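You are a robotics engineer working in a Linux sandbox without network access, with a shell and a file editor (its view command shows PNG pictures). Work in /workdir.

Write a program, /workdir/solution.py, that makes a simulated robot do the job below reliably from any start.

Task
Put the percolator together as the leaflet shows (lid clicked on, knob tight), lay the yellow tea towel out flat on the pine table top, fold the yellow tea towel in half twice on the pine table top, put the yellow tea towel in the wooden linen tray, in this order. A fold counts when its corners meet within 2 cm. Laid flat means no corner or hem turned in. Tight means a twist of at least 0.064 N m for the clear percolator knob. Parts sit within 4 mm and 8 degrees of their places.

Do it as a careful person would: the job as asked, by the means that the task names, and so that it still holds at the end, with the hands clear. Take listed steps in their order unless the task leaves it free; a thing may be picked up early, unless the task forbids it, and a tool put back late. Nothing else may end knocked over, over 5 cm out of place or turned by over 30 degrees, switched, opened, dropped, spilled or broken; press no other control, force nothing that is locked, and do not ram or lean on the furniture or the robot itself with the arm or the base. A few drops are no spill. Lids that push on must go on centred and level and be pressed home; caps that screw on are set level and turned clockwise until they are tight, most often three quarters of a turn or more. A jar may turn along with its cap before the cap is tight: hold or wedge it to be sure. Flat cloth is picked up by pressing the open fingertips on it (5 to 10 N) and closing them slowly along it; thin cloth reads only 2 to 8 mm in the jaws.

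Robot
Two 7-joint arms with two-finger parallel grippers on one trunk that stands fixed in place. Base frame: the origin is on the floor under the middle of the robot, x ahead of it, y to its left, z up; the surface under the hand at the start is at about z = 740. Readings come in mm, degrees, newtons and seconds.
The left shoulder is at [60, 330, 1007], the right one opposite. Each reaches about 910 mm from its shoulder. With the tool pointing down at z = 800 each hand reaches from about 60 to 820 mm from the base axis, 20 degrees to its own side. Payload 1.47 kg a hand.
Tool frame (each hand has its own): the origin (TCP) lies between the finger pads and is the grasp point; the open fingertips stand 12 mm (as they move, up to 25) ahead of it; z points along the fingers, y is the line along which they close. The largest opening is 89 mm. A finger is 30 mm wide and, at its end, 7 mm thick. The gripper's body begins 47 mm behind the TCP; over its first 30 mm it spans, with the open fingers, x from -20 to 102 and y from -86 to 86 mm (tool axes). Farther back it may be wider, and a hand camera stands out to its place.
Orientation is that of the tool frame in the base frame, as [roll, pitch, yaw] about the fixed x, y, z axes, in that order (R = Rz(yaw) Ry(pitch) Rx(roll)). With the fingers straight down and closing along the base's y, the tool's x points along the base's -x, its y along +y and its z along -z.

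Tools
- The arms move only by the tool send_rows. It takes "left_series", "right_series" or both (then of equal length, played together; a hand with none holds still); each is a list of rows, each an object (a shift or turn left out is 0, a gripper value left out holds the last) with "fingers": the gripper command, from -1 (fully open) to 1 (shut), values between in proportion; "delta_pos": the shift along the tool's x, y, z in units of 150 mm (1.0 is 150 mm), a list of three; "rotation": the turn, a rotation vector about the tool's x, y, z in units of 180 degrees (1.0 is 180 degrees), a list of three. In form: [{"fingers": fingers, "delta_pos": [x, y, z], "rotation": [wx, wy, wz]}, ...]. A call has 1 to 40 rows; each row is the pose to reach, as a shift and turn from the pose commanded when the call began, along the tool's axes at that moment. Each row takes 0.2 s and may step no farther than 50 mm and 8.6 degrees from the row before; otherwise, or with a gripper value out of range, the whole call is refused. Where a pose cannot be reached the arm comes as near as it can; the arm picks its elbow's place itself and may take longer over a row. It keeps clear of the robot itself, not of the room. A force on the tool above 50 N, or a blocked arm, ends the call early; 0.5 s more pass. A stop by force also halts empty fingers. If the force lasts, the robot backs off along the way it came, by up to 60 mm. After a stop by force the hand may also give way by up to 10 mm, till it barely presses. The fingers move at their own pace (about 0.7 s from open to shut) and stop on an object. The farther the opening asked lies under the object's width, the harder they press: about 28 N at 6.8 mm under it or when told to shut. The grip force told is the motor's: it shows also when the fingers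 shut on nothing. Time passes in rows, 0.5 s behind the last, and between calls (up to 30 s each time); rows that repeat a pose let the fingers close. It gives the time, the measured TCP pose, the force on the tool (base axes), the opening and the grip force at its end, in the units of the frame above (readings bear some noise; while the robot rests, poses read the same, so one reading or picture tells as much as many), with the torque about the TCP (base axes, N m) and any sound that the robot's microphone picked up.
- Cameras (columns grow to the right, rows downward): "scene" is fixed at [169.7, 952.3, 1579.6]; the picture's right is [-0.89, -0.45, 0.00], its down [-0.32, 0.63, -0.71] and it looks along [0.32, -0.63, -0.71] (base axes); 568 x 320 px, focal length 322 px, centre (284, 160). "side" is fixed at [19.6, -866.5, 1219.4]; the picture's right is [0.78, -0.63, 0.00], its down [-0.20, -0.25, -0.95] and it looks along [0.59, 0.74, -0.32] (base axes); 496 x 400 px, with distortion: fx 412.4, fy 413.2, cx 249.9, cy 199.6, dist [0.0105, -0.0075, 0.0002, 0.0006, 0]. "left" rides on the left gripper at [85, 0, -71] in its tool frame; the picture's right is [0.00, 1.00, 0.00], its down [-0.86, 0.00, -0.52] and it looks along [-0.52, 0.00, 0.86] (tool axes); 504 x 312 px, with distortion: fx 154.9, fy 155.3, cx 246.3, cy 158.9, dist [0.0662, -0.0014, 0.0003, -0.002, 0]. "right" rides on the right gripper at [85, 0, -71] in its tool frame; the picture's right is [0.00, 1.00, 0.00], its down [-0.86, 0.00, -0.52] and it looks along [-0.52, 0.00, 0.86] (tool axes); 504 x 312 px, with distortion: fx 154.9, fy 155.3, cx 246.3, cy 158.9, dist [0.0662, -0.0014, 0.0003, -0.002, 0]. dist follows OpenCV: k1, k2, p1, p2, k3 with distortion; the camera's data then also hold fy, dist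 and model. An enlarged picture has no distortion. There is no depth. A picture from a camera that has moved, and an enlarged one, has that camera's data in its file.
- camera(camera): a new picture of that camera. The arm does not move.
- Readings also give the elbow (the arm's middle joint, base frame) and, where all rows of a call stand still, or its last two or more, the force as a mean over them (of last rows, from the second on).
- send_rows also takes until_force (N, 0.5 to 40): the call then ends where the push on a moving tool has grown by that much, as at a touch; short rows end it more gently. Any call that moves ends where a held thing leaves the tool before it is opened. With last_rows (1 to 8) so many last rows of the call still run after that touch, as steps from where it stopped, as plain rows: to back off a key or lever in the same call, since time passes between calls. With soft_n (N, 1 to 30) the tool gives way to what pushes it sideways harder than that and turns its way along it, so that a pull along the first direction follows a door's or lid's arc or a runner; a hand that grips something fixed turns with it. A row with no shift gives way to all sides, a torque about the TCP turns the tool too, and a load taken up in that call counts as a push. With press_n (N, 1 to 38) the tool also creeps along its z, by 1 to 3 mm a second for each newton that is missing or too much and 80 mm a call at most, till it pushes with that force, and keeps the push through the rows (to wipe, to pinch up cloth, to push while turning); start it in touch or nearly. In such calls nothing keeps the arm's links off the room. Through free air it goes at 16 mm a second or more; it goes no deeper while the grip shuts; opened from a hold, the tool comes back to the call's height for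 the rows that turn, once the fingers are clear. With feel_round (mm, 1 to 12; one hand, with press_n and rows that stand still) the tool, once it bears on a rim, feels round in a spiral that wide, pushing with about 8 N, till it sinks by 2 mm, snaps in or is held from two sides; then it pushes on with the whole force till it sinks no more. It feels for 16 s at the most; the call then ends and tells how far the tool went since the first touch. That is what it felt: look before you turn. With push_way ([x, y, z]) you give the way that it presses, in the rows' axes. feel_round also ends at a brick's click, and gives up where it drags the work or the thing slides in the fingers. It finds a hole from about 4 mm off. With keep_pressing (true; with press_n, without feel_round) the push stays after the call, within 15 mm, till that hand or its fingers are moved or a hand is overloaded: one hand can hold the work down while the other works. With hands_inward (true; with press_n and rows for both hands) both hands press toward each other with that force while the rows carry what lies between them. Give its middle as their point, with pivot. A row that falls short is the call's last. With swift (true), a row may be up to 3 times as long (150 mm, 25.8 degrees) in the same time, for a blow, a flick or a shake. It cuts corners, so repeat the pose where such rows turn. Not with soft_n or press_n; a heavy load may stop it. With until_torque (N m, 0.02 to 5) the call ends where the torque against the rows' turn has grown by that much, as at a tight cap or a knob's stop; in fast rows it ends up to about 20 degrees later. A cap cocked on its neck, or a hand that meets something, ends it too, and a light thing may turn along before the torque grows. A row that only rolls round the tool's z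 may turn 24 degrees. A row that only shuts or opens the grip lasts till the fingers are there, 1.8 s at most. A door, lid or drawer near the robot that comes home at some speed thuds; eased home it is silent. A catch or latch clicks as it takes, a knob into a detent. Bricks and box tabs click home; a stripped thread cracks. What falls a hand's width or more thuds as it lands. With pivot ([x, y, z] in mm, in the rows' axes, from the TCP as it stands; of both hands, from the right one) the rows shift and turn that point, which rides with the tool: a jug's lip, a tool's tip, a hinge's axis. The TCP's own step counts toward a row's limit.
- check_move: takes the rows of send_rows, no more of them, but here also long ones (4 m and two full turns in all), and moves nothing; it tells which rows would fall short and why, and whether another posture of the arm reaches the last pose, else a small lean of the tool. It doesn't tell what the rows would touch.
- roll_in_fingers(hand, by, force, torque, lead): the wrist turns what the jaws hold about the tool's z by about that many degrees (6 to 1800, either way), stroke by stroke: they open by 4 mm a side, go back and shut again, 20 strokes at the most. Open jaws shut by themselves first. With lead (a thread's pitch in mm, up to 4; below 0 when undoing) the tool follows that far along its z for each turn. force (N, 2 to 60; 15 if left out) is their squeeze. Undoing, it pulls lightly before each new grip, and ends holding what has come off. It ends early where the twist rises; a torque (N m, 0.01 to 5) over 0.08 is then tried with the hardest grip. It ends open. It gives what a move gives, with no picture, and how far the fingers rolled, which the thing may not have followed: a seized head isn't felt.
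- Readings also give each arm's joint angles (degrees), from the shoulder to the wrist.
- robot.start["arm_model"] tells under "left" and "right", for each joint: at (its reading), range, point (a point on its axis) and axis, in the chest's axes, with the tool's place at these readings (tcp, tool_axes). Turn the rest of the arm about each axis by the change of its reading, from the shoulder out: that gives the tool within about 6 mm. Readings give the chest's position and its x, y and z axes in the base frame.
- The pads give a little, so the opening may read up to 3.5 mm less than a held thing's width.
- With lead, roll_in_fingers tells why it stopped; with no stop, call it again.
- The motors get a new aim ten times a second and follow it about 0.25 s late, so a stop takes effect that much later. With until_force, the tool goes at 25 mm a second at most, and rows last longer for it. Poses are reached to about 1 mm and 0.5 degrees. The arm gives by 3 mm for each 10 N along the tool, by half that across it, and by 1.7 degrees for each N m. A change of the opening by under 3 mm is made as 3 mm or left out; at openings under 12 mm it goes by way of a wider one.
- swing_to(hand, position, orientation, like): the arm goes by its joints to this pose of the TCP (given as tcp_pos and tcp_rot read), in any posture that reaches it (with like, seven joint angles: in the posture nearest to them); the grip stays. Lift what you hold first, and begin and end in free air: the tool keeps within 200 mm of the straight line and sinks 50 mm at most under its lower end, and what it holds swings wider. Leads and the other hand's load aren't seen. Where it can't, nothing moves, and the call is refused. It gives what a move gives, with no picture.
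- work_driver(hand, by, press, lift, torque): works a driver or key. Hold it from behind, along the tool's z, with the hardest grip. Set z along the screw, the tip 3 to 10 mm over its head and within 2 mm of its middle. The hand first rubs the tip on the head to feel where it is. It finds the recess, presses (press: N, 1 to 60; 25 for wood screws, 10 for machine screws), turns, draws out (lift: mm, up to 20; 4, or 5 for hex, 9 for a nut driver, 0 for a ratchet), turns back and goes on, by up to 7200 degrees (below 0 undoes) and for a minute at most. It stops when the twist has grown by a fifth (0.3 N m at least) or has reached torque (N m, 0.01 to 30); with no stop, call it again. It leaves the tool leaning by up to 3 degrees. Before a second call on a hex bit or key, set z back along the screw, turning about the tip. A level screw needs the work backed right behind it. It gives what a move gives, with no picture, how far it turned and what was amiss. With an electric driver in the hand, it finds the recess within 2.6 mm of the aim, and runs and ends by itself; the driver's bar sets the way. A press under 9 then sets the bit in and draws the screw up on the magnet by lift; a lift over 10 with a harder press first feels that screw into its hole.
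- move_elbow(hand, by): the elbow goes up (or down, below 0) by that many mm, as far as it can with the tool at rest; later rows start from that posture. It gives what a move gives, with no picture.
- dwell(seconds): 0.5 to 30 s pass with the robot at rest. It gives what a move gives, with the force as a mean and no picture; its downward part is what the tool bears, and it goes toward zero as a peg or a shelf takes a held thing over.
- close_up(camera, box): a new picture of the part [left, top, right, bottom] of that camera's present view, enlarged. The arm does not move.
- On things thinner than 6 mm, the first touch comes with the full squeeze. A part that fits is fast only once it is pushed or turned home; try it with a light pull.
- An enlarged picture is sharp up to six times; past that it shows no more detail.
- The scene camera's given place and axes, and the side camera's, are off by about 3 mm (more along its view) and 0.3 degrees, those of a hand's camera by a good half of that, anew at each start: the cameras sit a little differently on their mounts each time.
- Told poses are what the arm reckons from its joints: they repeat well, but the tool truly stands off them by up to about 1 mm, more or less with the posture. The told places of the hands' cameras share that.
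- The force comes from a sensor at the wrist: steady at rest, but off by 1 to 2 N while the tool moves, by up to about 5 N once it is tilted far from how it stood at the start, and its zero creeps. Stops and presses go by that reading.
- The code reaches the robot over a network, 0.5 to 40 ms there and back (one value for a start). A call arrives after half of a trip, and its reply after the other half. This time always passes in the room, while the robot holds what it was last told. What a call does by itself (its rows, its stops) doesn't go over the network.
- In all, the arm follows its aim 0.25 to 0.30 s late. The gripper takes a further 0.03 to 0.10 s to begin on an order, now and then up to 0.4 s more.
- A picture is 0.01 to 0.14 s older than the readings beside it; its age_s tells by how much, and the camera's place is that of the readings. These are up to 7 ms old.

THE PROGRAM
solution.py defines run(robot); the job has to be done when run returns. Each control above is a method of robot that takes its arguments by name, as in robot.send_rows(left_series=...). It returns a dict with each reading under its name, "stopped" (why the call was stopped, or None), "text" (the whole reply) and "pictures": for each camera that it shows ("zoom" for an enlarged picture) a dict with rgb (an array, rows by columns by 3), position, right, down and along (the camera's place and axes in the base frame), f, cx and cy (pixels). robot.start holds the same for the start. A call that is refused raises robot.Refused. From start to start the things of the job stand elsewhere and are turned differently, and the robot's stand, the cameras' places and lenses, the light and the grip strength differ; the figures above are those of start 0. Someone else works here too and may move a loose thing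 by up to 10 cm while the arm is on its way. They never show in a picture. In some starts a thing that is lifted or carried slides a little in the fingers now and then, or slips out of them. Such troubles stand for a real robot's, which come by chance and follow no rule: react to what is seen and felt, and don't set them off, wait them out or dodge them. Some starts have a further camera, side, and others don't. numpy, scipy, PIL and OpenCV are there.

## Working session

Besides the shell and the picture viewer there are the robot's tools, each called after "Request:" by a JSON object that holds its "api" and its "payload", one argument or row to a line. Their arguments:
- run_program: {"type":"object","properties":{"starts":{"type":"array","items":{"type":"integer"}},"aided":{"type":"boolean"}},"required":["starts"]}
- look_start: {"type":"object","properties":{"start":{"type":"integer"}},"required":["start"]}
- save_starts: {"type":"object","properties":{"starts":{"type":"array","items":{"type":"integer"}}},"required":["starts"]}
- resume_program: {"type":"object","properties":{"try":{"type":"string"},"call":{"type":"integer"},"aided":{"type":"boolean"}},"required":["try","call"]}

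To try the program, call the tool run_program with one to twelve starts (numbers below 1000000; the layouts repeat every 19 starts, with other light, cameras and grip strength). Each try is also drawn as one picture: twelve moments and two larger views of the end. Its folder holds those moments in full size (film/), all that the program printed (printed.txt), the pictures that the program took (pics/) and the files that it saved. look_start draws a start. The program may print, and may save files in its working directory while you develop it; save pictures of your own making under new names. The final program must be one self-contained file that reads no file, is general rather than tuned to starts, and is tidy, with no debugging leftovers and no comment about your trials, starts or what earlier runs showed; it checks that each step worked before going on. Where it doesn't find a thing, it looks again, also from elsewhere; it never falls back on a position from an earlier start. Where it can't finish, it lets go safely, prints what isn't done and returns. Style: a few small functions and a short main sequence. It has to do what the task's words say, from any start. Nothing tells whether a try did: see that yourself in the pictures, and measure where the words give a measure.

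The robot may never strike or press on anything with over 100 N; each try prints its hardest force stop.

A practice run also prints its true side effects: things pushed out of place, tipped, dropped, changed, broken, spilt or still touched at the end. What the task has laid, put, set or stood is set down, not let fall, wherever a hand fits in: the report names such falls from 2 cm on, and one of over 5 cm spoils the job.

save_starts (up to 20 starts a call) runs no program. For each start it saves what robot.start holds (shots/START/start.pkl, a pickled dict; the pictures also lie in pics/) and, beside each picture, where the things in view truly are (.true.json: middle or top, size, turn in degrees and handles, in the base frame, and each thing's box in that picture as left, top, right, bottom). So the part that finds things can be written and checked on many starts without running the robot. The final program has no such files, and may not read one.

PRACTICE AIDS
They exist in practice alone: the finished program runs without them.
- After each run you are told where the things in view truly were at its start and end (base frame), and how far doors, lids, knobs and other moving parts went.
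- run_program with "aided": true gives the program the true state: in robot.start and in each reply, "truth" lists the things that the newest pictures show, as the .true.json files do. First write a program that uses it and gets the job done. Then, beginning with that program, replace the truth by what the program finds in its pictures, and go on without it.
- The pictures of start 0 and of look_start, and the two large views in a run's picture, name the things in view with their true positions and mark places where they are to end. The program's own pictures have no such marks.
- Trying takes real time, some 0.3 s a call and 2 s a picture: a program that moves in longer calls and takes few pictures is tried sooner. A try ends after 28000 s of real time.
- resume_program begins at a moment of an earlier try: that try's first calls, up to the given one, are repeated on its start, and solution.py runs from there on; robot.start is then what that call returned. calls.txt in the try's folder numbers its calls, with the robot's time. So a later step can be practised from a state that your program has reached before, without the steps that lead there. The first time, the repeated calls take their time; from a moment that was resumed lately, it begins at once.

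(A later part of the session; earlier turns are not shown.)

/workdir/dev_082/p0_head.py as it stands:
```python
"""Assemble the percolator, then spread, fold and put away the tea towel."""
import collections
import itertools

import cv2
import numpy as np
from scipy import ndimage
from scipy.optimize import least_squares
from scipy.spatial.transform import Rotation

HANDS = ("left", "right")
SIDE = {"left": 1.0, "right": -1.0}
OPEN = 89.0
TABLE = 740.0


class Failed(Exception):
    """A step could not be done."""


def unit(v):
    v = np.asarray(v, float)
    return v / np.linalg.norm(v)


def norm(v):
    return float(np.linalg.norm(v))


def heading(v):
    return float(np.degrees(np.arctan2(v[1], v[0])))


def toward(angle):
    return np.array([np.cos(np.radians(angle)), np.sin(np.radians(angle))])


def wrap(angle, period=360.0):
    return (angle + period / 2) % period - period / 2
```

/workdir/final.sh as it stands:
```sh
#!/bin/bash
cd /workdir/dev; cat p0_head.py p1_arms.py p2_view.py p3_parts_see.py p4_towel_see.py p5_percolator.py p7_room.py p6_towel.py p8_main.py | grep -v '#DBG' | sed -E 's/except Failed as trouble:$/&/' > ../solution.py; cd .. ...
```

```bash
cd /workdir/dev; cat p0_head.py p1_arms.py p2_view.py p4_towel_see.py p8_main.py
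```

```text
"""Assemble the percolator, then spread, fold and put away the tea towel."""
import collections
import contextlib
import itertools

import cv2
import numpy as np
from scipy import ndimage
from scipy.optimize import least_squares
from scipy.spatial.transform import Rotation

HANDS = ("left", "right")
SIDE = {"left": 1.0, "right": -1.0}
OPEN = 89.0
TABLE = 740.0


class Failed(Exception):
    """A step could not be done."""


def unit(v):
    v = np.asarray(v, float)
    return v / np.linalg.norm(v)


def norm(v):
    return float(np.linalg.norm(v))


def heading(v):
    return float(np.degrees(np.arctan2(v[1], v[0])))


def toward(angle):
    return np.array([np.cos(np.radians(angle)), np.sin(np.radians(angle))])


def wrap(angle, period=360.0):
    return (angle + period / 2) % period - period / 2


# ---------------------------------------------------------------- moving the arms

def pose(xy, z, yaw, lean=(0.0, 0.0)):
    """A hand pose: place, turn about the vertical, and the way the fingers lean (degrees).

    At yaw 0 the fingers close along y and the camera is on the robot's side."""
    return np.array([xy[0], xy[1], z, yaw, lean[0], lean[1]], float)


def axes_of(p):
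    lean = Rotation.from_rotvec([p[5], -p[4], 0.0], degrees=True)
    return (lean * Rotation.from_euler("z", p[3], degrees=True)).as_matrix() @ np.diag([-1.0, 1.0, -1.0])


def raised(p, dz):
    return p + [0, 0, dz, 0, 0, 0]


def shifted(p, xy):
    return p + [xy[0], xy[1], 0, 0, 0, 0]


def turned(p, angle):
    return p + [0, 0, 0, angle, 0, 0]


def fingertip(gap):
    """How far the fingertips stand ahead of the TCP at this opening."""
    return 25.0 - 13.0 * ((gap - 10.0) / 79.0) ** 2


class Arms:
    """The robot's controls, with poses in the base frame."""

    def __init__(self, robot):
        self.robot = robot
        self.now = robot.dwell(seconds=0.5)
        self.shoulder = {h: np.array(self.now["chest position"][:2]) + [60.0, 330.0 * SIDE[h]] for h in HANDS}
        self.aim = {h: self.pose(h) for h in HANDS}
        self.camera_shift = {h: np.zeros(3) for h in HANDS}

    def axes(self, hand):
        return Rotation.from_euler("xyz", self.now[hand + "_tcp_rot"], degrees=True).as_matrix()

    def place(self, hand):
        return np.array(self.now[hand + "_tcp_pos"], float)

    def gap(self, hand):
        return self.now[hand + "_finger_gap"]

    def force(self, hand):
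        return np.array(self.now[hand + "_contact_force"], float)

    def wrist(self, hand, xy, yaw):
        """The last joint's angle that this yaw takes with the elbow up."""
        return SIDE[hand] * (yaw - heading(np.asarray(xy[:2]) - self.shoulder[hand])) - 180.0

    def yaw_for(self, hand, xy, wrist):
        return SIDE[hand] * (wrist - self.wrist(hand, xy, 0.0))

    def easy_yaw(self, hand, xy, yaw, period=360.0, wrist=0.0):
        """The yaw, give or take whole periods, that leaves the last joint nearest to `wrist`."""
        return yaw - SIDE[hand] * period * round((self.wrist(hand, xy, yaw) - wrist) / period)

    def pose(self, hand):
        axes, place = self.axes(hand), self.place(hand)
        flat = axes[:2, 2]
        lean = flat / max(norm(flat), 1e-9) * np.degrees(np.arctan2(norm(flat), -axes[2, 2]))
        yaw = heading(Rotation.from_rotvec([-lean[1], lean[0], 0], degrees=True).apply(-axes[:, 0]))
        return pose(place, place[2], self.easy_yaw(hand, place, yaw, wrist=self.now[hand + "_joint angles"][6]), lean)

    def call(self, control, hands, goals=None, **arguments):
        """Use a control, and keep track of the poses that the next rows will start from."""
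        try:
            self.now = getattr(self.robot, control)(**arguments)
        except self.robot.Refused as refusal:
            raise Failed(f"the robot refused a move ({refusal})")
        if self.now["stopped"] and "as was ask" not in self.now["stopped"] and "torque" not in self.now["stopped"]: say(self, 'STOP ' + control)  #DBG
        for hand in hands:
            found = self.pose(hand)
            goal = goals[hand] if goals and not self.now["stopped"] else found
            self.aim[hand] = goal + 0.3 * (found - goal) if norm(found - goal) < 2.0 else found
        return self.now["stopped"]

    def rows(self, hand, poses, gaps):
        place, axes = self.aim[hand][:3], axes_of(self.aim[hand])
        rows = []
        for p, gap in zip(poses, gaps):
            row = {"delta_pos": (axes.T @ (p[:3] - place) / 150.0).tolist(),
                   "rotation": (Rotation.from_matrix(axes.T @ axes_of(p)).as_rotvec() / np.pi).tolist()}
            if gap is not None:
                row["fingers"] = float(np.clip(1.0 - 2.0 * gap / OPEN, -1.0, 1.0))
            rows.append(row)
        return rows

    def trace(self, ways, speed, spin):
        """Cut each hand's way points into rows that the hands play together."""
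        last = {h: self.aim[h] for h in ways}
        out = {h: [] for h in ways}
        for goals in zip(*ways.values()):
            steps = [g - last[h] for h, g in zip(ways, goals)]
            seconds = max(max(norm(s[:3]) / speed, (abs(s[3]) + norm(s[4:])) / spin) for s in steps)
            count = max(1, int(np.ceil(seconds / 0.2)))
            for h, s in zip(ways, steps):
                out[h] += [last[h] + s * k / count for k in range(1, count + 1)]
                last[h] = last[h] + s
        return {h: poses + poses[-1:] for h, poses in out.items()}

    def move(self, ways, speed=220.0, gap=None, spin=40.0, **options):
        """Take one or both hands through their way points; returns why it stopped, or None."""
        poses = self.trace({h: np.atleast_2d(w) for h, w in ways.items()}, speed, spin)
        total = len(next(iter(poses.values())))
        size = int(np.ceil(total / np.ceil(total / 40)))
        for first in range(0, total, size):
            part = {h: p[first:first + size] for h, p in poses.items()}
            series = {h + "_series": self.rows(h, p, [gap] * size) for h, p in part.items()}
            if self.call("send_rows", part, {h: p[-1] for h, p in part.items()}, **series, **options):
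                return self.now["stopped"]
            if any(norm(self.place(h) - p[-1][:3]) > 15 for h, p in part.items()):
                log('SHORT', [(h[0], self.place(h).astype(int), p[-1].astype(int)) for h, p in part.items()], [str(v)[8:90] for k, v in self.now.items() if 'reach' in k])  #DBG
                return "out of reach"
        return None

    def travel(self, goals, height, **options):
        """Go up to a safe height, across, and down to the goals."""
        def lifted(p):
            return raised(p, max(0.0, height - p[2]))
        return self.move({h: [lifted(self.aim[h]), lifted(goal), goal] for h, goal in goals.items()}, **options)

    def fingers(self, hands, gaps, **options):
        gaps = np.atleast_1d(gaps)
        series = {h + "_series": self.rows(h, [self.aim[h]] * len(gaps), gaps) for h in hands}
        return self.call("send_rows", hands, None if options else self.aim, **series, **options)

    def work_fingers(self, strokes, press):
        """Open or shut slowly while pressing down; a stroke is (first gap, last gap, the hand's shift meanwhile)."""
        count = max(1, int(max(abs(last - first) for first, last, _ in strokes.values()) / 5))
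        shares = np.clip(np.arange(count + 4) / count, 0, 1)
        series = {}
        for hand, (first, last, shift) in strokes.items():
            gaps = first + (last - first) * np.r_[0, shares[:-1]]
            series[hand + "_series"] = self.rows(hand, [shifted(self.aim[hand], share * shift) for share in shares],
                                                 np.where(gaps < 13, 0.0, gaps))
        return self.call("send_rows", strokes, **series, press_n=press)

    def swing(self, hand, goal):
        """Go by the joints, and arrive with the elbow up."""
        reach = heading(goal[:2] - self.shoulder[hand]) * -SIDE[hand]
        like = [reach, 5.0, 0.0, 105.0, 0.0, 75.0, float(np.clip(self.wrist(hand, goal, goal[3]), -170, 170))]
        turn = Rotation.from_matrix(axes_of(goal)).as_euler("xyz", degrees=True)
        try:
            self.call("swing_to", [hand], {hand: goal}, hand=hand, position=goal[:3].tolist(),
                      orientation=turn.tolist(), like=like)
        except Failed:
            log('SWING REFUSED', hand, goal)  #DBG
            self.move({hand: goal})

    def wait(self, seconds):
        self.call("dwell", [], seconds=seconds)

    def picture(self, hand, points=None):
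        """The hand camera's picture, or the part of it that shows these points, enlarged."""
        shift = self.axes(hand) @ self.camera_shift[hand]
        whole = View(self.robot.camera(camera=hand)["pictures"][hand], shift)
        if points is None:
            return whole
        return View(self.robot.close_up(camera=hand, box=whole.box_round(points))["pictures"]["zoom"], shift)


# ---------------------------------------------------------------- pictures

class View:
    """A picture with its camera."""

    def __init__(self, picture, shift):
        self.rgb = picture["rgb"]
        self.eye = np.array(picture["position"], float) + shift
        self.axes = np.array([picture["right"], picture["down"], picture["along"]], float)
        self.focal = np.array([picture["f"], picture.get("fy", picture["f"])], float)
        self.centre = np.array([picture["cx"], picture["cy"]], float)
        self.dist = np.array(picture.get("dist", np.zeros(5)), float)
        self.size = np.array(self.rgb.shape[1::-1])

    def project(self, points):
        local = (np.asarray(points, float) - self.eye) @ self.axes.T
        depth = np.maximum(local[..., 2], 1e-3)
        x, y = local[..., 0] / depth, local[..., 1] / depth
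        k1, k2, p1, p2, _ = self.dist
        r2 = np.minimum(x * x + y * y, 9.0)
        gain = 1 + k1 * r2 + k2 * r2 * r2
        bent = np.stack([x * gain + 2 * p1 * x * y + p2 * (r2 + 2 * x * x),
                         y * gain + p1 * (r2 + 2 * y * y) + 2 * p2 * x * y], -1)
        return bent * self.focal + self.centre - 0.5

    def rays(self, pixels):
        flat = (np.asarray(pixels, float).reshape(-1, 1, 2) + 0.5 - self.centre) / self.focal
        flat = cv2.undistortPoints(flat, np.eye(3), self.dist).reshape(-1, 2)
        return np.c_[flat, np.ones(len(flat))] @ self.axes

    def on_level(self, pixels, z):
        rays = self.rays(pixels)
        return self.eye + rays * ((z - self.eye[2]) / rays[:, 2:])

    def box_round(self, points):
        """The part of the picture that holds these points."""
        pixels = self.project(points).reshape(-1, 2)
        low = np.clip(pixels.min(0), 0, self.size - 30)
        return [int(round(edge)) for edge in np.r_[low, np.clip(pixels.max(0), low + 30, self.size)]]


def patch(low, high, z):
    return np.array([[x, y, z] for x in (low[0], high[0]) for y in (low[1], high[1])])


def circle(middle, radius):
    return middle + np.c_[radius * toward(np.arange(0, 360, 30)).T, np.zeros(12)]


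def lab_of(rgb, blur=0.8):
    """Lightness, redness and yellowness."""
    return cv2.cvtColor(cv2.GaussianBlur(rgb.astype(np.float32) / 255.0, (0, 0), blur), cv2.COLOR_RGB2Lab)


def disc(radius):
    size = 2 * int(round(radius)) + 1
    return cv2.getStructuringElement(cv2.MORPH_ELLIPSE, (size, size))


def morph(mask, how, radius):
    return cv2.morphologyEx(mask.astype(np.uint8), how, disc(radius)) > 0


def largest(mask, weight=None):
    labels, count = ndimage.label(mask)
    if not count:
        return mask
    return labels == 1 + np.argmax(ndimage.sum(mask if weight is None else weight, labels, range(1, count + 1)))


class Plan:
    """What some views show of a level, drawn from above; rows run along x, columns along y."""

    def __init__(self, views, low, high, z, cell=1.0):
        self.low, self.cell = np.array(low, float), cell
        self.xy = np.stack(np.meshgrid(*[np.arange(a, b, cell) for a, b in zip(low, high)], indexing="ij"), -1)
        points = np.dstack([self.xy, np.full(self.xy.shape[:2], z)])
        self.rgb = np.zeros(self.xy.shape[:2] + (3,), np.uint8)
        self.seen = np.zeros(self.xy.shape[:2], bool)
        for view in views:
            pixels = view.project(points).astype(np.float32)
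            inside = ((pixels >= 0) & (pixels <= view.size - 1)).all(-1)
            self.rgb[inside] = cv2.remap(view.rgb, pixels, None, cv2.INTER_LINEAR)[inside]
            self.seen |= inside

    def outline(self, mask):
        """The mask's border, anticlockwise, a point for each millimetre."""
        loops, _ = cv2.findContours(mask.astype(np.uint8), cv2.RETR_EXTERNAL, cv2.CHAIN_APPROX_NONE)
        loop = max(loops, key=len)[:, 0, ::-1] * self.cell + self.low
        loop = ndimage.gaussian_filter1d(loop, 1.5, axis=0, mode="wrap")
        if cv2.contourArea(loop.astype(np.float32), oriented=True) < 0:
            loop = loop[::-1]
        run = np.r_[0, np.cumsum(np.linalg.norm(np.diff(loop, axis=0), axis=1))]
        return np.stack([np.interp(np.arange(0, run[-1]), run, c) for c in loop.T], -1)


# ---------------------------------------------------------------- seeing the towel

LONG, SHORT = 435.0, 340.0
Tip = collections.namedtuple("Tip", "point inward angle")


def local_mean(values, where, reach):
    """The mean of the values round each cell, over the marked cells alone."""
    where = where.astype(np.float32)
    total, weight = 1e-6 * np.median(values[where > 0]), 1e-6
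    for width, share in ((reach, 1.0), (3 * reach, 0.01)):
        total = total + share * cv2.GaussianBlur(values * where, (0, 0), width)
        weight = weight + share * cv2.GaussianBlur(where, (0, 0), width)
    return total / weight


def sharpness(lab, wood):
    """How much the colour changes at each cell, measured against the grain of the wood."""
    slopes = np.dstack(np.gradient(lab, axis=(0, 1)))
    for _ in range(3):
        spread = np.cov(slopes[wood].T) + 0.008 * np.eye(6)
        sharp = np.sqrt(np.einsum("...i,ij,...j", slopes, np.linalg.inv(spread), slopes, optimize=True))
        wood = wood & (sharp < 4.5)
    return sharp


def towel_mask(plan, allowed):
    """Where the plan shows the towel: what lies round its yellow squares and is walled off from the wood."""
    lab = lab_of(plan.rgb)
    light, red, yellow = np.moveaxis(lab, -1, 0)
    usable = morph(plan.seen & allowed, cv2.MORPH_ERODE, 1)
    woody = usable & (red > np.percentile(red[usable], 80))
    red0, yellow0 = np.median(red[woody]), np.median(yellow[woody])
    gold = usable & (yellow > yellow0 + max(11.0, 0.4 * (np.percentile(yellow[usable], 99.7) - yellow0)))
    gold = morph(gold & (red < 0.3 * yellow), cv2.MORPH_OPEN, 2)
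    far = ndimage.distance_transform_edt(~gold)
    bare = usable & (far > 30) & (yellow > 0.4 * yellow0) & (red > 0.4 * red0)
    if not gold.any() or bare.sum() < 500:
        return gold
    walls = morph(sharpness(lab, bare) > 6.0, cv2.MORPH_CLOSE, 1)
    rooms, _ = ndimage.label(~walls & usable & ~morph(gold, cv2.MORPH_CLOSE, 17))
    wood = np.isin(rooms, rooms[(bare & (far > 38) | (far > 65)) & (rooms > 0)])
    light0, red0, yellow0 = (local_mean(c, wood & (yellow > 0.3 * yellow0), 8) for c in (light, red, yellow))
    shade = (light < light0 - 2) & (red * yellow0 > (red0 + 1) * yellow)
    mask = morph(usable & (far < 65) & ~wood & ~shade & (red > -0.3 * yellow - 6), cv2.MORPH_OPEN, 2)
    mask = largest(morph(ndimage.binary_fill_holes(morph(mask, cv2.MORPH_CLOSE, 3)), cv2.MORPH_OPEN, 3), gold)
    return morph(morph(mask, cv2.MORPH_CLOSE, 11), cv2.MORPH_ERODE, 1)


def tips_of(outline, arm=32):
    """The outline's pointed places."""
    back, ahead = np.roll(outline, arm, 0) - outline, np.roll(outline, -arm, 0) - outline
    angle = (np.degrees(np.arctan2(back[:, 1], back[:, 0]) - np.arctan2(ahead[:, 1], ahead[:, 0]))) % 360
    tips = []
    for i in np.flatnonzero((angle == ndimage.minimum_filter1d(angle, arm + 1, mode="wrap")) & (angle < 140)):
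        sides = [outline[(i + way * np.arange(7, arm + 12)) % len(outline)] for way in (1, -1)]
        ways = [unit(s[len(s) // 2:].mean(0) - s[:len(s) // 2].mean(0)) for s in sides]
        point, opening = outline[i], (heading(ways[1]) - heading(ways[0])) % 360
        if 50 < opening < 130:
            run = np.linalg.solve(np.c_[ways[0], -ways[1]], sides[1].mean(0) - sides[0].mean(0))
            meeting = sides[0].mean(0) + run[0] * ways[0]
            point = meeting if norm(meeting - point) < 9 else point
        tips.append(Tip(point, heading(ways[0]) + opening / 2, opening))
    return tips


def corners_of(outline):
    """Where the outline's four sides meet: near left, near right, far right, far left."""
    box = cv2.boxPoints(cv2.minAreaRect(outline.astype(np.float32)))
    box = box[np.argsort([(heading(p - box.mean(0)) - 90) % 360 for p in box])]
    lines = []
    for a, b in zip(box, np.roll(box, -1, 0)):
        along, inward = ((outline - a) @ toward(heading(b - a) + turn) for turn in (0, 90))
        side = outline[(np.abs(along / norm(b - a) - 0.5) < 0.38) & (inward < 35)]
        if len(side) < 30:
            return box
        dx, dy, x, y = cv2.fitLine(side.astype(np.float32), cv2.DIST_HUBER, 0, 0.01, 0.01).ravel()
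        lines.append([-dy, dx, dx * y - dy * x])
    pairs = np.stack([np.roll(lines, 1, 0), lines], 1)
    return np.linalg.solve(pairs[..., :2], pairs[..., 2:])[..., 0]


class Sight:
    """The towel as it lies: its outline, its tips, and the way its checks run."""

    def __init__(self, plan, allowed):
        self.plan, self.mask = plan, towel_mask(plan, allowed)
        if self.mask.sum() < 3000:
            raise Failed("the towel was not found")
        self.share = self.mask.sum() / (LONG * SHORT)
        self.outline = plan.outline(self.mask)
        self.corners = corners_of(self.outline)
        self.missing = np.linalg.norm(self.outline[:, None] - self.corners, axis=2).min(0)
        inside = allowed & plan.seen
        inside[[0, -1]] = inside[:, [0, -1]] = False
        inside = morph(inside, cv2.MORPH_ERODE, 4)
        self.tips = [tip for tip in tips_of(self.outline) if self.at(inside, tip.point)]
        down, across = np.gradient(lab_of(plan.rgb, 1.5)[..., 2])
        slope = (down + 1j * across) * morph(self.mask, cv2.MORPH_ERODE, 4)
        fourfold = slope ** 4 / (np.abs(slope) ** 2 + 1e-9)
        fourfold = ndimage.gaussian_filter(fourfold.real, 9) + 1j * ndimage.gaussian_filter(fourfold.imag, 9)
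        self.grain = self.mask * fourfold / (np.abs(fourfold) + 1e-12)

    def at(self, field, points):
        cells = np.clip(np.rint(points - self.plan.low).astype(int), 0, np.array(field.shape) - 1)
        return field[cells[..., 0], cells[..., 1]]

    def with_grain(self, points, direction):
        """1 where the checks at these points run along this direction, -1 where they run aslant."""
        return float(np.mean(self.at(self.grain, points) * np.exp(-4j * np.radians(direction))).real)

    def squareness(self, tip):
        """How much a tip looks like one of the towel's own corners, up to 1."""
        return self.with_grain(tip.point + 28 * toward(tip.inward), tip.inward + 45) - abs(tip.angle - 90) / 45

    def is_box(self, width, depth, slack, spare=0.0):
        """Whether it lies square before the robot with this size, nothing missing and nothing sticking out."""
        sides = np.roll(self.corners, -1, 0) - self.corners
        sizes = np.linalg.norm(sides, axis=1) - [width, depth, width, depth]
        askew = max(abs(wrap(heading(side), 90.0)) for side in sides)
        shape = self.corners.astype(np.float32)
        stray = max(abs(cv2.pointPolygonTest(shape, point.tolist(), True)) for point in self.outline[::3])
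        missing = self.missing.max()
        log('   box', width, depth, 'sizes', sizes, 'askew', round(askew), 'stray', round(stray, 1), 'missing', round(missing, 1)) if np.abs(sizes).max() < 50 else 0  #DBG
        return max(np.abs(sizes).max() - spare, stray, missing) < slack and askew < 15

    def long_hems(self):
        """Pairs of tips that a long hem on top seems to join: (score, left tip, right tip, way into the cloth)."""
        found = []
        for a, b in itertools.permutations(self.tips, 2):
            run = b.point - a.point
            if run[1] < 0 and 350 < norm(run) < 460:
                normal = toward(heading(run) + 90)
                normal *= np.sign(normal @ (toward(a.inward) + toward(b.inward)))
                strip = a.point + np.linspace(0.12, 0.88, 30)[:, None] * run + 24 * normal
                ends = sum(max(0.0, self.squareness(tip)) for tip in (a, b))
                found.append((self.with_grain(strip, heading(run)) - abs(norm(run) - LONG) / 400 + 0.1 * ends,
                              a, b, heading(normal)))
        return sorted(found, key=lambda hem: -hem[0])




# ---------------------------------------------------------------- the job

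def fold_away(towel, report):
    """Lay the towel flat, fold it and put it in the tray; where the folds come out badly, begin anew."""
    for attempt in range(5):
        report("lay the towel flat")
        sight = towel.lay_flat(folded=attempt > 0)
        try:
            report("fold it twice")
            sight = towel.fold_twice(sight)
            report("put it in the linen tray")
            return towel.stow(sight)
        except Failed as trouble:
            log('TROUBLE', trouble)  #DBG
            towel.let_go()
            towel.tray.slide(*towel.tray.aside)
    raise Failed("the towel's corners would not meet")


def withdraw(arms):
    """Open the fingers and take both hands clear."""
    for hand in HANDS:
        with contextlib.suppress(Failed):
            arms.fingers([hand], min(OPEN, arms.gap(hand) + 20))
            arms.move({hand: raised(arms.aim[hand], 45)}, speed=120)
            park(arms, hand)


def run(robot):
    robot = Spy(robot)  #DBG
    steps = ["put the percolator together", "lay the towel flat", "fold it twice", "put it in the linen tray",
             "slide that tray back to its place"]
    begun = [steps[0]]
    arms = Arms(robot)
    try:
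        pot = assemble_percolator(arms)
        begun.append(steps[1])
        tray, low, high = make_room(arms, pot)
        log('ZONE', np.r_[low, high], arms.now['t'])  #DBG
        fold_away(Towel(arms, tray, low, high), begun.append)
        begun.append(steps[4])
        tray.slide(*tray.home)
        probe(arms, 'home'); log('DONE', arms.now['t'])  #DBG
    except Failed as trouble:
        withdraw(arms)
        print(f"Stopped: {trouble}. Not done: {'; '.join(steps[steps.index(begun[-1]):])}.")
```

```bash
cd /workdir/dev; cat p7_room.py; cat mk.sh final.sh tw.py v.py dbg.py; cat ../ev3.py; cat ../ev2.sh
```

```text
# ---------------------------------------------------------------- making room

TRAY_LENGTH, TRAY_WIDTH, TRAY_RIM = 285.0, 225.0, TABLE + 45.0


def rectangle(length, width):
    """A closed line that runs clockwise."""
    return np.array([[1, 1], [1, -1], [-1, -1], [-1, 1], [1, 1]]) * [length / 2, width / 2]


def placed(points, middle, yaw):
    return middle + points @ np.array([toward(yaw), toward(yaw + 90)])


def best_match(plan, tone, lines, yaws):
    """Where lines with the higher tone on their left suit the plan best: (score up to 1, middle, yaw)."""
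    slope = np.array(np.gradient(cv2.GaussianBlur(tone, (0, 0), 0.8)))
    slope *= morph(plan.seen, cv2.MORPH_ERODE, 3) / (np.hypot(*slope) + 0.03)
    edges = [edge for line in lines for edge in zip(line, line[1:])]
    points = np.concatenate([np.linspace(a, b, int(norm(b - a))) for a, b in edges]) / plan.cell
    normals = np.concatenate([[toward(heading(b - a) + 90)] * int(norm(b - a)) for a, b in edges])
    margin = int(np.linalg.norm(points, axis=1).max()) + 1
    found = []
    for yaw in yaws:
        stencil = np.zeros((2 * margin + 1, 2 * margin + 1, 2), np.float32)
        np.add.at(stencil, tuple(np.rint(placed(points, margin, yaw)).astype(int).T), placed(normals, 0, yaw) / len(points))
        scores = sum(cv2.filter2D(slope[k], -1, stencil[..., k], borderType=cv2.BORDER_CONSTANT) for k in (0, 1))
        found.append((scores.max(), plan.xy.reshape(-1, 2)[scores.argmax()], yaw))
    return max(found, key=lambda match: match[0])


def steepest(plan, axis):
    """Where the pine's warm colour sets in along x (axis 0) or y (axis 1)."""
    tone = lab_of(plan.rgb)[..., 1:].sum(-1)
    across = np.ma.median(np.ma.array(tone, mask=~plan.seen), axis=1 - axis).filled(np.nan)
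    rise = np.nan_to_num(ndimage.gaussian_filter1d(across, 1.5, order=1, mode="nearest"))
    if rise.max() < 1.2:
        raise Failed("the table's edge was not found")
    log('   edge', axis, round(rise.max(), 1))  #DBG
    return plan.low[axis] + plan.cell * rise.argmax()


def see_table(view):
    """The table's front and right edges, and the draining tray's right end."""
    front = steepest(Plan([view], (140, -350), (340, 150), TABLE, 2.0), 0) + 4
    right = steepest(Plan([view], (front + 420, -650), (front + 560, -300), TABLE, 2.0), 1)
    plan = Plan([view], (front, right + 200), (front + 400, 480), TABLE + 8, 2.0)
    _, red, yellow = np.moveaxis(lab_of(plan.rgb), -1, 0)
    teal = largest(morph((red < -7) & (yellow < 18), cv2.MORPH_OPEN, 3))
    if teal.sum() < 1500:
        raise Failed("the draining tray was not found")
    return front, right, plan.xy[teal][:, 1].min()


def see_leaflet(view):
    """The middle of the leaflet's foot, and how far its nearer end stands out before that."""
    plan = Plan([view], (480, -400), (800, 450), TABLE, 2.0)
    score, foot, yaw = best_match(plan, paleness(plan.rgb), [np.array([[0, 210], [0, -210]])], np.arange(-25.0, 25.0))
    log('   leaflet', round(score, 2), foot, yaw)  #DBG
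    if score < 0.4:
        raise Failed("the leaflet was not found")
    return foot, 210 * abs(toward(yaw)[1])


def see_tray(view, low, high, yaw=0.0):
    """The linen tray's rim is darker than the table, and the walls inside are darker again."""
    plan = Plan([view], low, high, TRAY_RIM, 2.0)
    lines = [rectangle(TRAY_LENGTH - less, TRAY_WIDTH - less) for less in (9, 21)]
    return best_match(plan, np.log(plan.rgb.mean(-1, dtype=np.float32) + 25), lines, round(yaw) + np.arange(-60.0, 60.0))


def park(arms, *hands):
    goals = {h: pose((330, 450 * SIDE[h]), TABLE + 340, 70 * SIDE[h]) for h in hands}
    arms.travel(goals, TABLE + 260, gap=OPEN)
    for hand, goal in goals.items():
        arms.swing(hand, goal)


def survey(arms, see):
    """Look over the whole table, from one place after another till `see` finds what it seeks."""
    def look(stand):
        arms.travel({"left": pose(stand, TABLE + 400, 0, (-10, 0))}, TABLE + 260, gap=OPEN)
        return see(arms.picture("left", patch((140, -650), (780, 480), TABLE)))

    stands = itertools.cycle(((400, 0), (370, 90), (440, -40), (350, 20)))
    return persist(lambda: look(next(stands)))


def push_leaflet(arms, wanted):
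    """Push the leaflet back a little with shut fingers if it stands nearer than wanted; returns where it then begins."""
    def at(x, height):
        return {h: pose((x, foot[1] - 30 + 110 * SIDE[h]), TABLE + 32 + height, 20 * SIDE[h]) for h in HANDS}

    foot, slant = survey(arms, see_leaflet)
    if foot[0] - slant < wanted - 8:
        start, end = foot[0] - 0.7 * slant - 32, np.clip(wanted, foot[0], foot[0] + 38) - 3
        park(arms, "left")
        arms.travel(at(start, 55), TABLE + 210, gap=0)
        touched = arms.move(at(start, 0), speed=25, until_force=3)
        height = arms.place("left")[2] - TABLE - 27 if touched else 0.0
        arms.move(at(start, height))
        arms.move(at(end - 13 + 0.5 * height, height), speed=25, until_force=20)
        arms.move(at(end - 35, 180))
        park(arms, "left", "right")
        foot, slant = survey(arms, see_leaflet)
    return foot[0] - slant


class Tray:
    """The right hand's work on the linen tray."""

    def __init__(self, arms, near, aside):
        self.arms, self.middle, self.yaw = arms, near, 0.0
        self.aside = aside, 0.0
        self.home = self.slide(*self.aside)

    def find(self):
        """Measure its place from straight above; returns the picture."""
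        for shift in ((0, 0), (0, 0), (0, 150), (0, 0), (60, -120), (0, 0)):
            near = self.middle + shift
            out = unit(near - self.arms.shoulder["right"])
            self.arms.travel({"right": pose(near - 59 * out, TABLE + 310, heading(out) - 180, 18 * out)}, TABLE + 260, gap=OPEN)
            view = self.arms.picture("right", patch(near - 240, near + 240, TRAY_RIM))
            score, middle, yaw = see_tray(view, near - 260, near + 260, self.yaw)
            log('TRAY', round(score, 2), middle, yaw, *[np.r_[middle - t['centre'][:2], yaw - t['yaw'] - 90] for t in self.arms.robot.seen if 'linen tray' in t['name']])  #DBG
            if score > 0.4:
                self.middle, self.yaw = middle, yaw
                if norm(middle - near) < 45:
                    return view
        raise Failed("the linen tray was not found")

    def drag(self, middle, yaw):
        """Slide it by its right wall; returns whether the hand had hold of that."""
        arms = self.arms
        start, *way = (pose(xy + (TRAY_WIDTH / 2 - 3) * toward(turn - 90), TRAY_RIM + 6, turn - 180)
                       for xy, turn in zip(np.linspace(self.middle, middle, 7), np.linspace(self.yaw, yaw, 7)))
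        arms.travel({"right": raised(start, 32)}, TABLE + 200, gap=28)
        arms.move({"right": start}, speed=25, until_force=5)
        held = arms.place("right")[2] < start[2] + 6
        if held:
            arms.fingers(["right"], 0)
            held = 2 < arms.gap("right") < 10
        say(arms, 'wall', 'right')  #DBG
        if held:
            arms.move({"right": way}, speed=80, spin=25)
            self.middle, self.yaw = middle, yaw
        arms.fingers(["right"], 22)
        arms.move({"right": raised(arms.aim["right"], 60)}, speed=100)
        return held

    def slide(self, middle, yaw):
        """Bring it to this place; returns the place that the hand truly took it from."""
        holds = []
        for _ in range(6):
            self.find()
            if not any(holds):
                origin = self.middle, self.yaw
            elif not any(holds[:-1]) and norm(self.middle - middle) > 25:
                origin = origin[0] + self.middle - middle, origin[1]
            if norm(self.middle - middle) < 15 and abs(self.yaw - yaw) < 6:
                park(self.arms, "right")
                return origin
            holds.append(self.drag(middle, yaw))
        raise Failed("the linen tray could not be slid to its place")


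def make_room(arms, pot):
    """Slide the linen tray aside; returns it, and the corners of the part of the table that is then clear."""
    park(arms, "left", "right")
    front, edge, drainer = survey(arms, see_table)
    room_truth(arms, front, edge, drainer)  #DBG
    left = min(drainer, pot[1] - 145)
    right = max(min(left - 590, -355), edge + 66)
    near = survey(arms, lambda view: see_tray(view, (front - 30, edge - 100), (front + 520, drainer)))[1]
    park(arms, "left")
    tray = Tray(arms, near, np.array([front + 180, right - TRAY_WIDTH / 2]))
    return tray, (front, right), (push_leaflet(arms, max(front + 15, 270) + 372), left)
_N = [0]; _LAST = []
def mark(spots):
    if not _LAST: return
    im, px, f = _LAST
    for s in spots.values():
        for k in (-1, 1):
            c = s.pose[:2] + k * (s.gap / 2 + 3) * toward(s.pose[3] + 90); cv2.line(im, px(c - 15 * toward(s.pose[3])), px(c + 15 * toward(s.pose[3])), (0, 0, 0), 4)
    cv2.imwrite(f, im[::-1, ::-1, ::-1])
def towel_truth(arms, *cams):
    for c in cams:
        try: arms.robot.camera(camera=c)
        except Exception: continue
    return true_corners(arms)
def true_corners(arms):
    for t in arms.robot.seen:
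        if t['name'] == 'yellow tea towel':
            log('   true', np.array(t['own_corners']).astype(int).tolist(), 'open', t['lies_open'], 'top', t['top_z']); return np.array(t['own_corners'])
def draw(tw, S, tag=''):
    plan = S.plan; c = true_corners(tw.arms) if hasattr(tw.arms.robot, 'seen') else None
    _N[0] += 1
    np.savez_compressed(f'q{_N[0]:02d}_{tag}.npz', rgb=plan.rgb, seen=plan.seen, low=plan.low, zone=np.r_[tw.low, tw.high], true=c if c is not None else np.zeros(0))
    im = plan.rgb.copy()
    q = np.clip(((S.outline - plan.low) / plan.cell).round().astype(int), 0, np.array(im.shape[:2]) - 1); im[q[:, 0], q[:, 1]] = (0, 0, 255)
    px = lambda w: tuple(int(k) for k in ((w[:2] - plan.low) / plan.cell)[::-1])
    for t in S.tips: cv2.line(im, px(t.point), px(t.point + 30 * toward(t.inward)), (255, 0, 0), 2)
    for k in ([] if c is None else c): cv2.circle(im, px(k), 6, (0, 120, 0) if k[2] < 748 else (255, 0, 255), 2)
    hems = S.long_hems(); cv2.polylines(im, [np.array([px(k) for k in S.corners])], True, (255, 0, 255), 1)
    for h in hems[:1]: cv2.line(im, px(h[1].point), px(h[2].point), (0, 255, 255) if h[0] > 0.7 else (90, 90, 90), 2)
    cv2.imwrite(f'p{_N[0]:02d}_{tag}.png', im[::-1, ::-1, ::-1]); _LAST[:] = [im, px, f'p{_N[0]:02d}_{tag}.png']
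    log(f'LOOK{_N[0]}', tag, 'area', round(S.mask.sum() / LONG / SHORT, 3), 'hems', [round(h[0], 2) for h in hems[:3]])
def true_zone(a, robot, move=True):
    pc = Percolator(a); a.swing('left', pc.upright((400, 330), TABLE + 440)); persist(pc.calibrate)
    T = {t['name']: t for t in robot.start['truth']}
    a.swing('left', pose((380, 330), 1080, 45)); a.swing('right', pose((380, -330), 1080, -45))
    T.update(truth(robot, 'right', 'left'))
    a.move({'right': pose((430, -50), 1100, -20)}); T.update(truth(robot, 'right'))
    x0 = T['pine table top']['top'][0] - 405
    D = T['draining tray']; ang = np.radians(D['yaw'] + 90)
    left = min(D['centre'][1] - 135 * np.cos(ang) - 105 * abs(np.sin(ang)), T['percolator pot']['centre'][1] - 145)
    width = min(590, left - (T['pine table top']['top'][1] - 497 - 190 + 225))
    L = T['linen box']; c = np.array(L['top'][:2]); ang = L['yaw'] + 90
    g = c + toward(ang - 90) * 109.5
    yaw = a.easy_yaw('right', g, ang, 180, wrist=0)
    if move:
        a.travel({'right': pose(g, 785, yaw)}, 900, gap=45); a.fingers(['right'], 0)
        a.move({'right': pose([x0 + 180, left - width - 222], 786, yaw - ang)}, speed=100); a.fingers(['right'], 45); a.move({'right': raised(a.aim['right'], 120)})
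    F = T['percolator leaflet']; c = np.array(F['centre'][:2]); foot = c[0] - 96.5; ang = F['yaw'] + 90
    front = foot - 210 * abs(np.sin(np.radians(ang))); want = x0 + 15 + 375
    if front < want and move:
        goal = min(foot + 40, max(want, foot + 3))
        def at(x, zz): return {h: pose((x, c[1] - 30 + 110 * SIDE[h]), zz, 20 * SIDE[h]) for h in HANDS}
        x = foot - 140 * abs(np.sin(np.radians(ang))) - 30
        a.travel(at(x, 772), 950, gap=0); a.move(at(goal - 13, 772), speed=50); a.move(at(goal - 30, 950))
        front = goal
    tw = Towel(a, (x0, left - width), (front, left)); log('zone', tw.low, tw.high); tw.tray = np.array([x0 + 180, left - width - 112.5])
    return tw
def jaws(a, h, tag, r=38):
    v = a.picture(h, cube(a.place(h) - [0, 0, 25], r) * [1, 1, 1]); _N[0] += 1
    cv2.imwrite(f'j{_N[0]:02d}_{tag}.png', v.rgb[..., ::-1])
def near_look(tw, h, xy, tag, half=90):
    a = tw.arms; low, high = np.array(xy[:2]) - half, np.array(xy[:2]) + half
    plan = Plan([a.picture(h, patch(low, high, TABLE))], low, high, TABLE + 1, 0.5); c = true_corners(a); _N[0] += 1
    cv2.imwrite(f'j{_N[0]:02d}_{tag}.png', plan.rgb[::-1, ::-1, ::-1]); return c
def rect(S):
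    box = cv2.boxPoints(cv2.minAreaRect(S.outline.astype(np.float32)))
    box = box[np.argsort(box[:, 0])]
    near, far = [p[np.argsort(-p[:, 1])] for p in (box[:2], box[2:])]
    def snap(p):
        t = min(S.tips, key=lambda t: norm(t.point - p)); return t.point if norm(t.point - p) < 25 else p
    return np.array([snap(p) for p in (*near, *far)])   # near left, near right, far left, far right
def side(a, xy, tag, r=150):
    for cam in ('side', 'scene'):
        try: v = View(a.robot.camera(camera=cam)['pictures'][cam], 0); im = a.robot.close_up(camera=cam, box=v.box_round(cube(xy, r)))['pictures']['zoom']['rgb']
        except Exception: continue
        _N[0] += 1; cv2.imwrite(f'j{_N[0]:02d}_{tag}.png', im[..., ::-1]); return
def room_truth(a, front, right, drainer):
    a.robot.camera(camera='left'); T = {t['name']: t for t in a.robot.seen}; o = []
    if 'pine table top' in T: t = T['pine table top']['top']; o += [front - t[0] + 405, right - t[1] + 497]
    log('ROOM', *[round(k) for k in o], drainer)
def probe(a, tag, *hands, r=45):
    for c in ('scene', 'side', 'right', 'left'):
        try: a.robot.camera(camera=c)
        except Exception: continue
        t = [t for t in a.robot.seen if t['name'] == 'yellow tea towel']
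        if t: break
    c = np.array(t[0]['own_corners']) if t else np.zeros((4, 3))
    log('P', tag.ljust(8), '<%d>' % round(np.linalg.norm(c[:, None] - c, axis=2).max()), ' '.join(','.join(str(int(k)) for k in p).ljust(13) for p in t[0]['own_corners']) if t else '', '|', *[f"{h[0]} {','.join(str(int(k)) for k in a.place(h))} g{a.gap(h):.1f} F{a.force(h)[2]:.0f} T{a.now[h + '_ft_torque'][0]:.2f},{a.now[h + '_ft_torque'][1]:.2f}" for h in hands])
    for h in hands: jaws(a, h, tag + '_' + h[0], r)

def assemble_percolator(a):
    pc = Percolator(a); a.swing('left', pc.upright((400, 330), TABLE + 440)); persist(pc.calibrate); return pc.places['pot']
import time as _time, pickle as _pickle
np.set_printoptions(precision=1, suppress=True, linewidth=200)
_T0 = _time.time()
def log(*a):
    with open('log.txt', 'a') as f: print(f'[{_time.time()-_T0:5.0f}]', *a, file=f)
def say(arms, tag, *hands):
    n = arms.now
    for h in hands or HANDS:
        log(tag, 't', n['t'], h[0], arms.pose(h), 'F', arms.force(h), 'gap', arms.gap(h), n[h + '_gripper_force'], 'q', np.array(n[h + '_joint angles']).round(0).astype(int), (n['stopped'] or '')[:90], *[f'{k[:25]}: {str(v)[:110]}' for k, v in n.items() if ('reach' in k and k.startswith(h)) or 'sound' in k or 'hear' in k])
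_TRUTH = {}
def truth(robot, *cams):
    for c in cams:
        r = robot.camera(camera=c)
        for t in r.get('truth', []): _TRUTH[t['name']] = t
    return _TRUTH
def corners(robot, cam='scene'):
    _TRUTH.pop('yellow tea towel', None)
    for c in (cam, 'side', 'right', 'left'):
        t = truth(robot, c).get('yellow tea towel')
        if t: break
    log('towel', np.array(t['own_corners']).astype(int).tolist(), 'open', t['lies_open'], 'top', t['top_z'])
    return np.array(t['own_corners'])
def cube(c, r):
    return np.array(c, float) + np.array([[i, j, k] for i in (-1, 1) for j in (-1, 1) for k in (-1, 1)]) * r
def snap(arms, cam, c, r):
    try:
        v = View(arms.robot.camera(camera=cam)['pictures'][cam]); return arms.robot.close_up(camera=cam, box=v.box_round(cube(c, r)))
    except Exception as e: log('snap', e)
class Spy:
    """Keeps the truth of the newest picture."""
    def __init__(self, robot): self._r = robot; self.seen = []
    def __getattr__(self, k):
        f = getattr(self._r, k)
        if k != 'camera': return f
        def g(**kw):
            r = f(**kw); self.seen = r.get('truth', []); return r
        return g
def knob_truth(a):
    T = truth(a.robot, 'left'); log('    ', [(k[-4:], T[k]['centre'], T[k]['yaw'], T[k]['tilt'], T[k]['foot_top_z'][0]) for k in ('clear percolator knob', 'percolator lid', 'percolator pot') if k in T])
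#!/usr/bin/env python3
# ev3.py RUN : very compact summary
import sys,glob,re,numpy as np
for d in sorted(glob.glob(f'runs/{sys.argv[1]}_start*')):
    L=[l[8:].strip() for l in open(d+'/log.txt')]; o=[]; tr=None; want=False; box=''
    def sides(c): return '/'.join('%d'%k for k in np.linalg.norm((c-np.roll(c,1,0))[:,:2],axis=1))+' z'+','.join('%d'%k for k in sorted(c[:,2]-741)[::-1][:3])
    for l in L:
        w=l.split()
        if l.startswith('true'):
            tr=np.array(eval(l[5:l.index('open')])); op=w[-3]
            if want: o.append('-> '+sides(tr)+' '+op+']'); want=False
        elif l.startswith('PRESS'):
            if tr is not None: o.append('['+sides(tr)); want=True
        elif l.startswith('LOOK'):
            a=float(w[w.index('area')+1])
            if len(w)>1 and w[1]=='area' and not 0.235<a<0.28: o.append('%d'%(a*100))
        elif l.startswith('box 220'): n=[abs(float(k)) for k in re.findall(r'-?\d+\.?\d*',l)[2:]]; box='(%d,%d,%d)'%(max(n[:4]),n[5],n[6]); o.append(box) if max(n[:4])>13 or max(n[5:])>10 else 0
        elif l.startswith('TRAIL'): o.append('T')
        elif l.startswith('TROUBLE'): o.append('!'+' '.join(w[-3:]).replace('trails too short','s'))
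        elif l.startswith('DONE'): o.append('DONE %d'%float(w[1]))
        elif l.startswith('SWING'): o.append(l[:20])
        elif l.startswith('STOP') and 'held thing' not in l: o.append(re.sub(r'\[.*\]','',l)[:90])
        elif l.startswith('P ') and len(w)>6 and w[1] in('half','patted','home','end'):
            c=np.array([[int(k) for k in p.split(',')] for p in w[3:7]]); D=c[:,None]-c[None]
            if w[1]=='half': o.append('half%d'%np.sort(np.linalg.norm(D[...,:2],axis=2),axis=1)[:,1].max())
            elif w[1]!='end': o.append('%s<%d xy%d z%d>'%(w[1],np.linalg.norm(D,axis=2).max(),np.linalg.norm(D[...,:2],axis=2).max(),D[...,2].max()))
    print(d.split('start')[1]+':',' '.join(o))
#!/bin/bash
# compact event lines
./ev.py "$@" | sed -E 's/\|[0-9]+ (half|folded|smoothed|patted) 0\.[0-9]+//g; s/SHORT \[[^]]*\] \[[^]]*\]\] \[\]//g; s/ZONE[^|]*//; s/\|[0-9]+  (0\.[0-9][0-9])[0-9]?/|\1/g; s/\|[0-9]+  (1\.[0-9]?[0-9]?)[0-9]?/|\1/g; s/\[(-?[01]\.[0-9]+)( -?[01]\.[0-9]+)*\] //g; s/LEAN [0-9 ]+//g; s/TRAIL ([0-9]+) -?[0-9]+/T\1/g; s/(W[0-9]+)[0-9./]+/\1/g; s/STOP t [0-9]+ [lr] \[[^]]*\] F \[[^]]*\] gap [0-9 ]+/STOP /g; s/the commanded pose[a-z ]*//g; s/\|0\.2[4-7] <3 /</g; s/\. / /g; s/\.\]/]/g; s/ +/ /g'cat: mk.sh: No such file or directory
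cat: final.sh: No such file or directory
```

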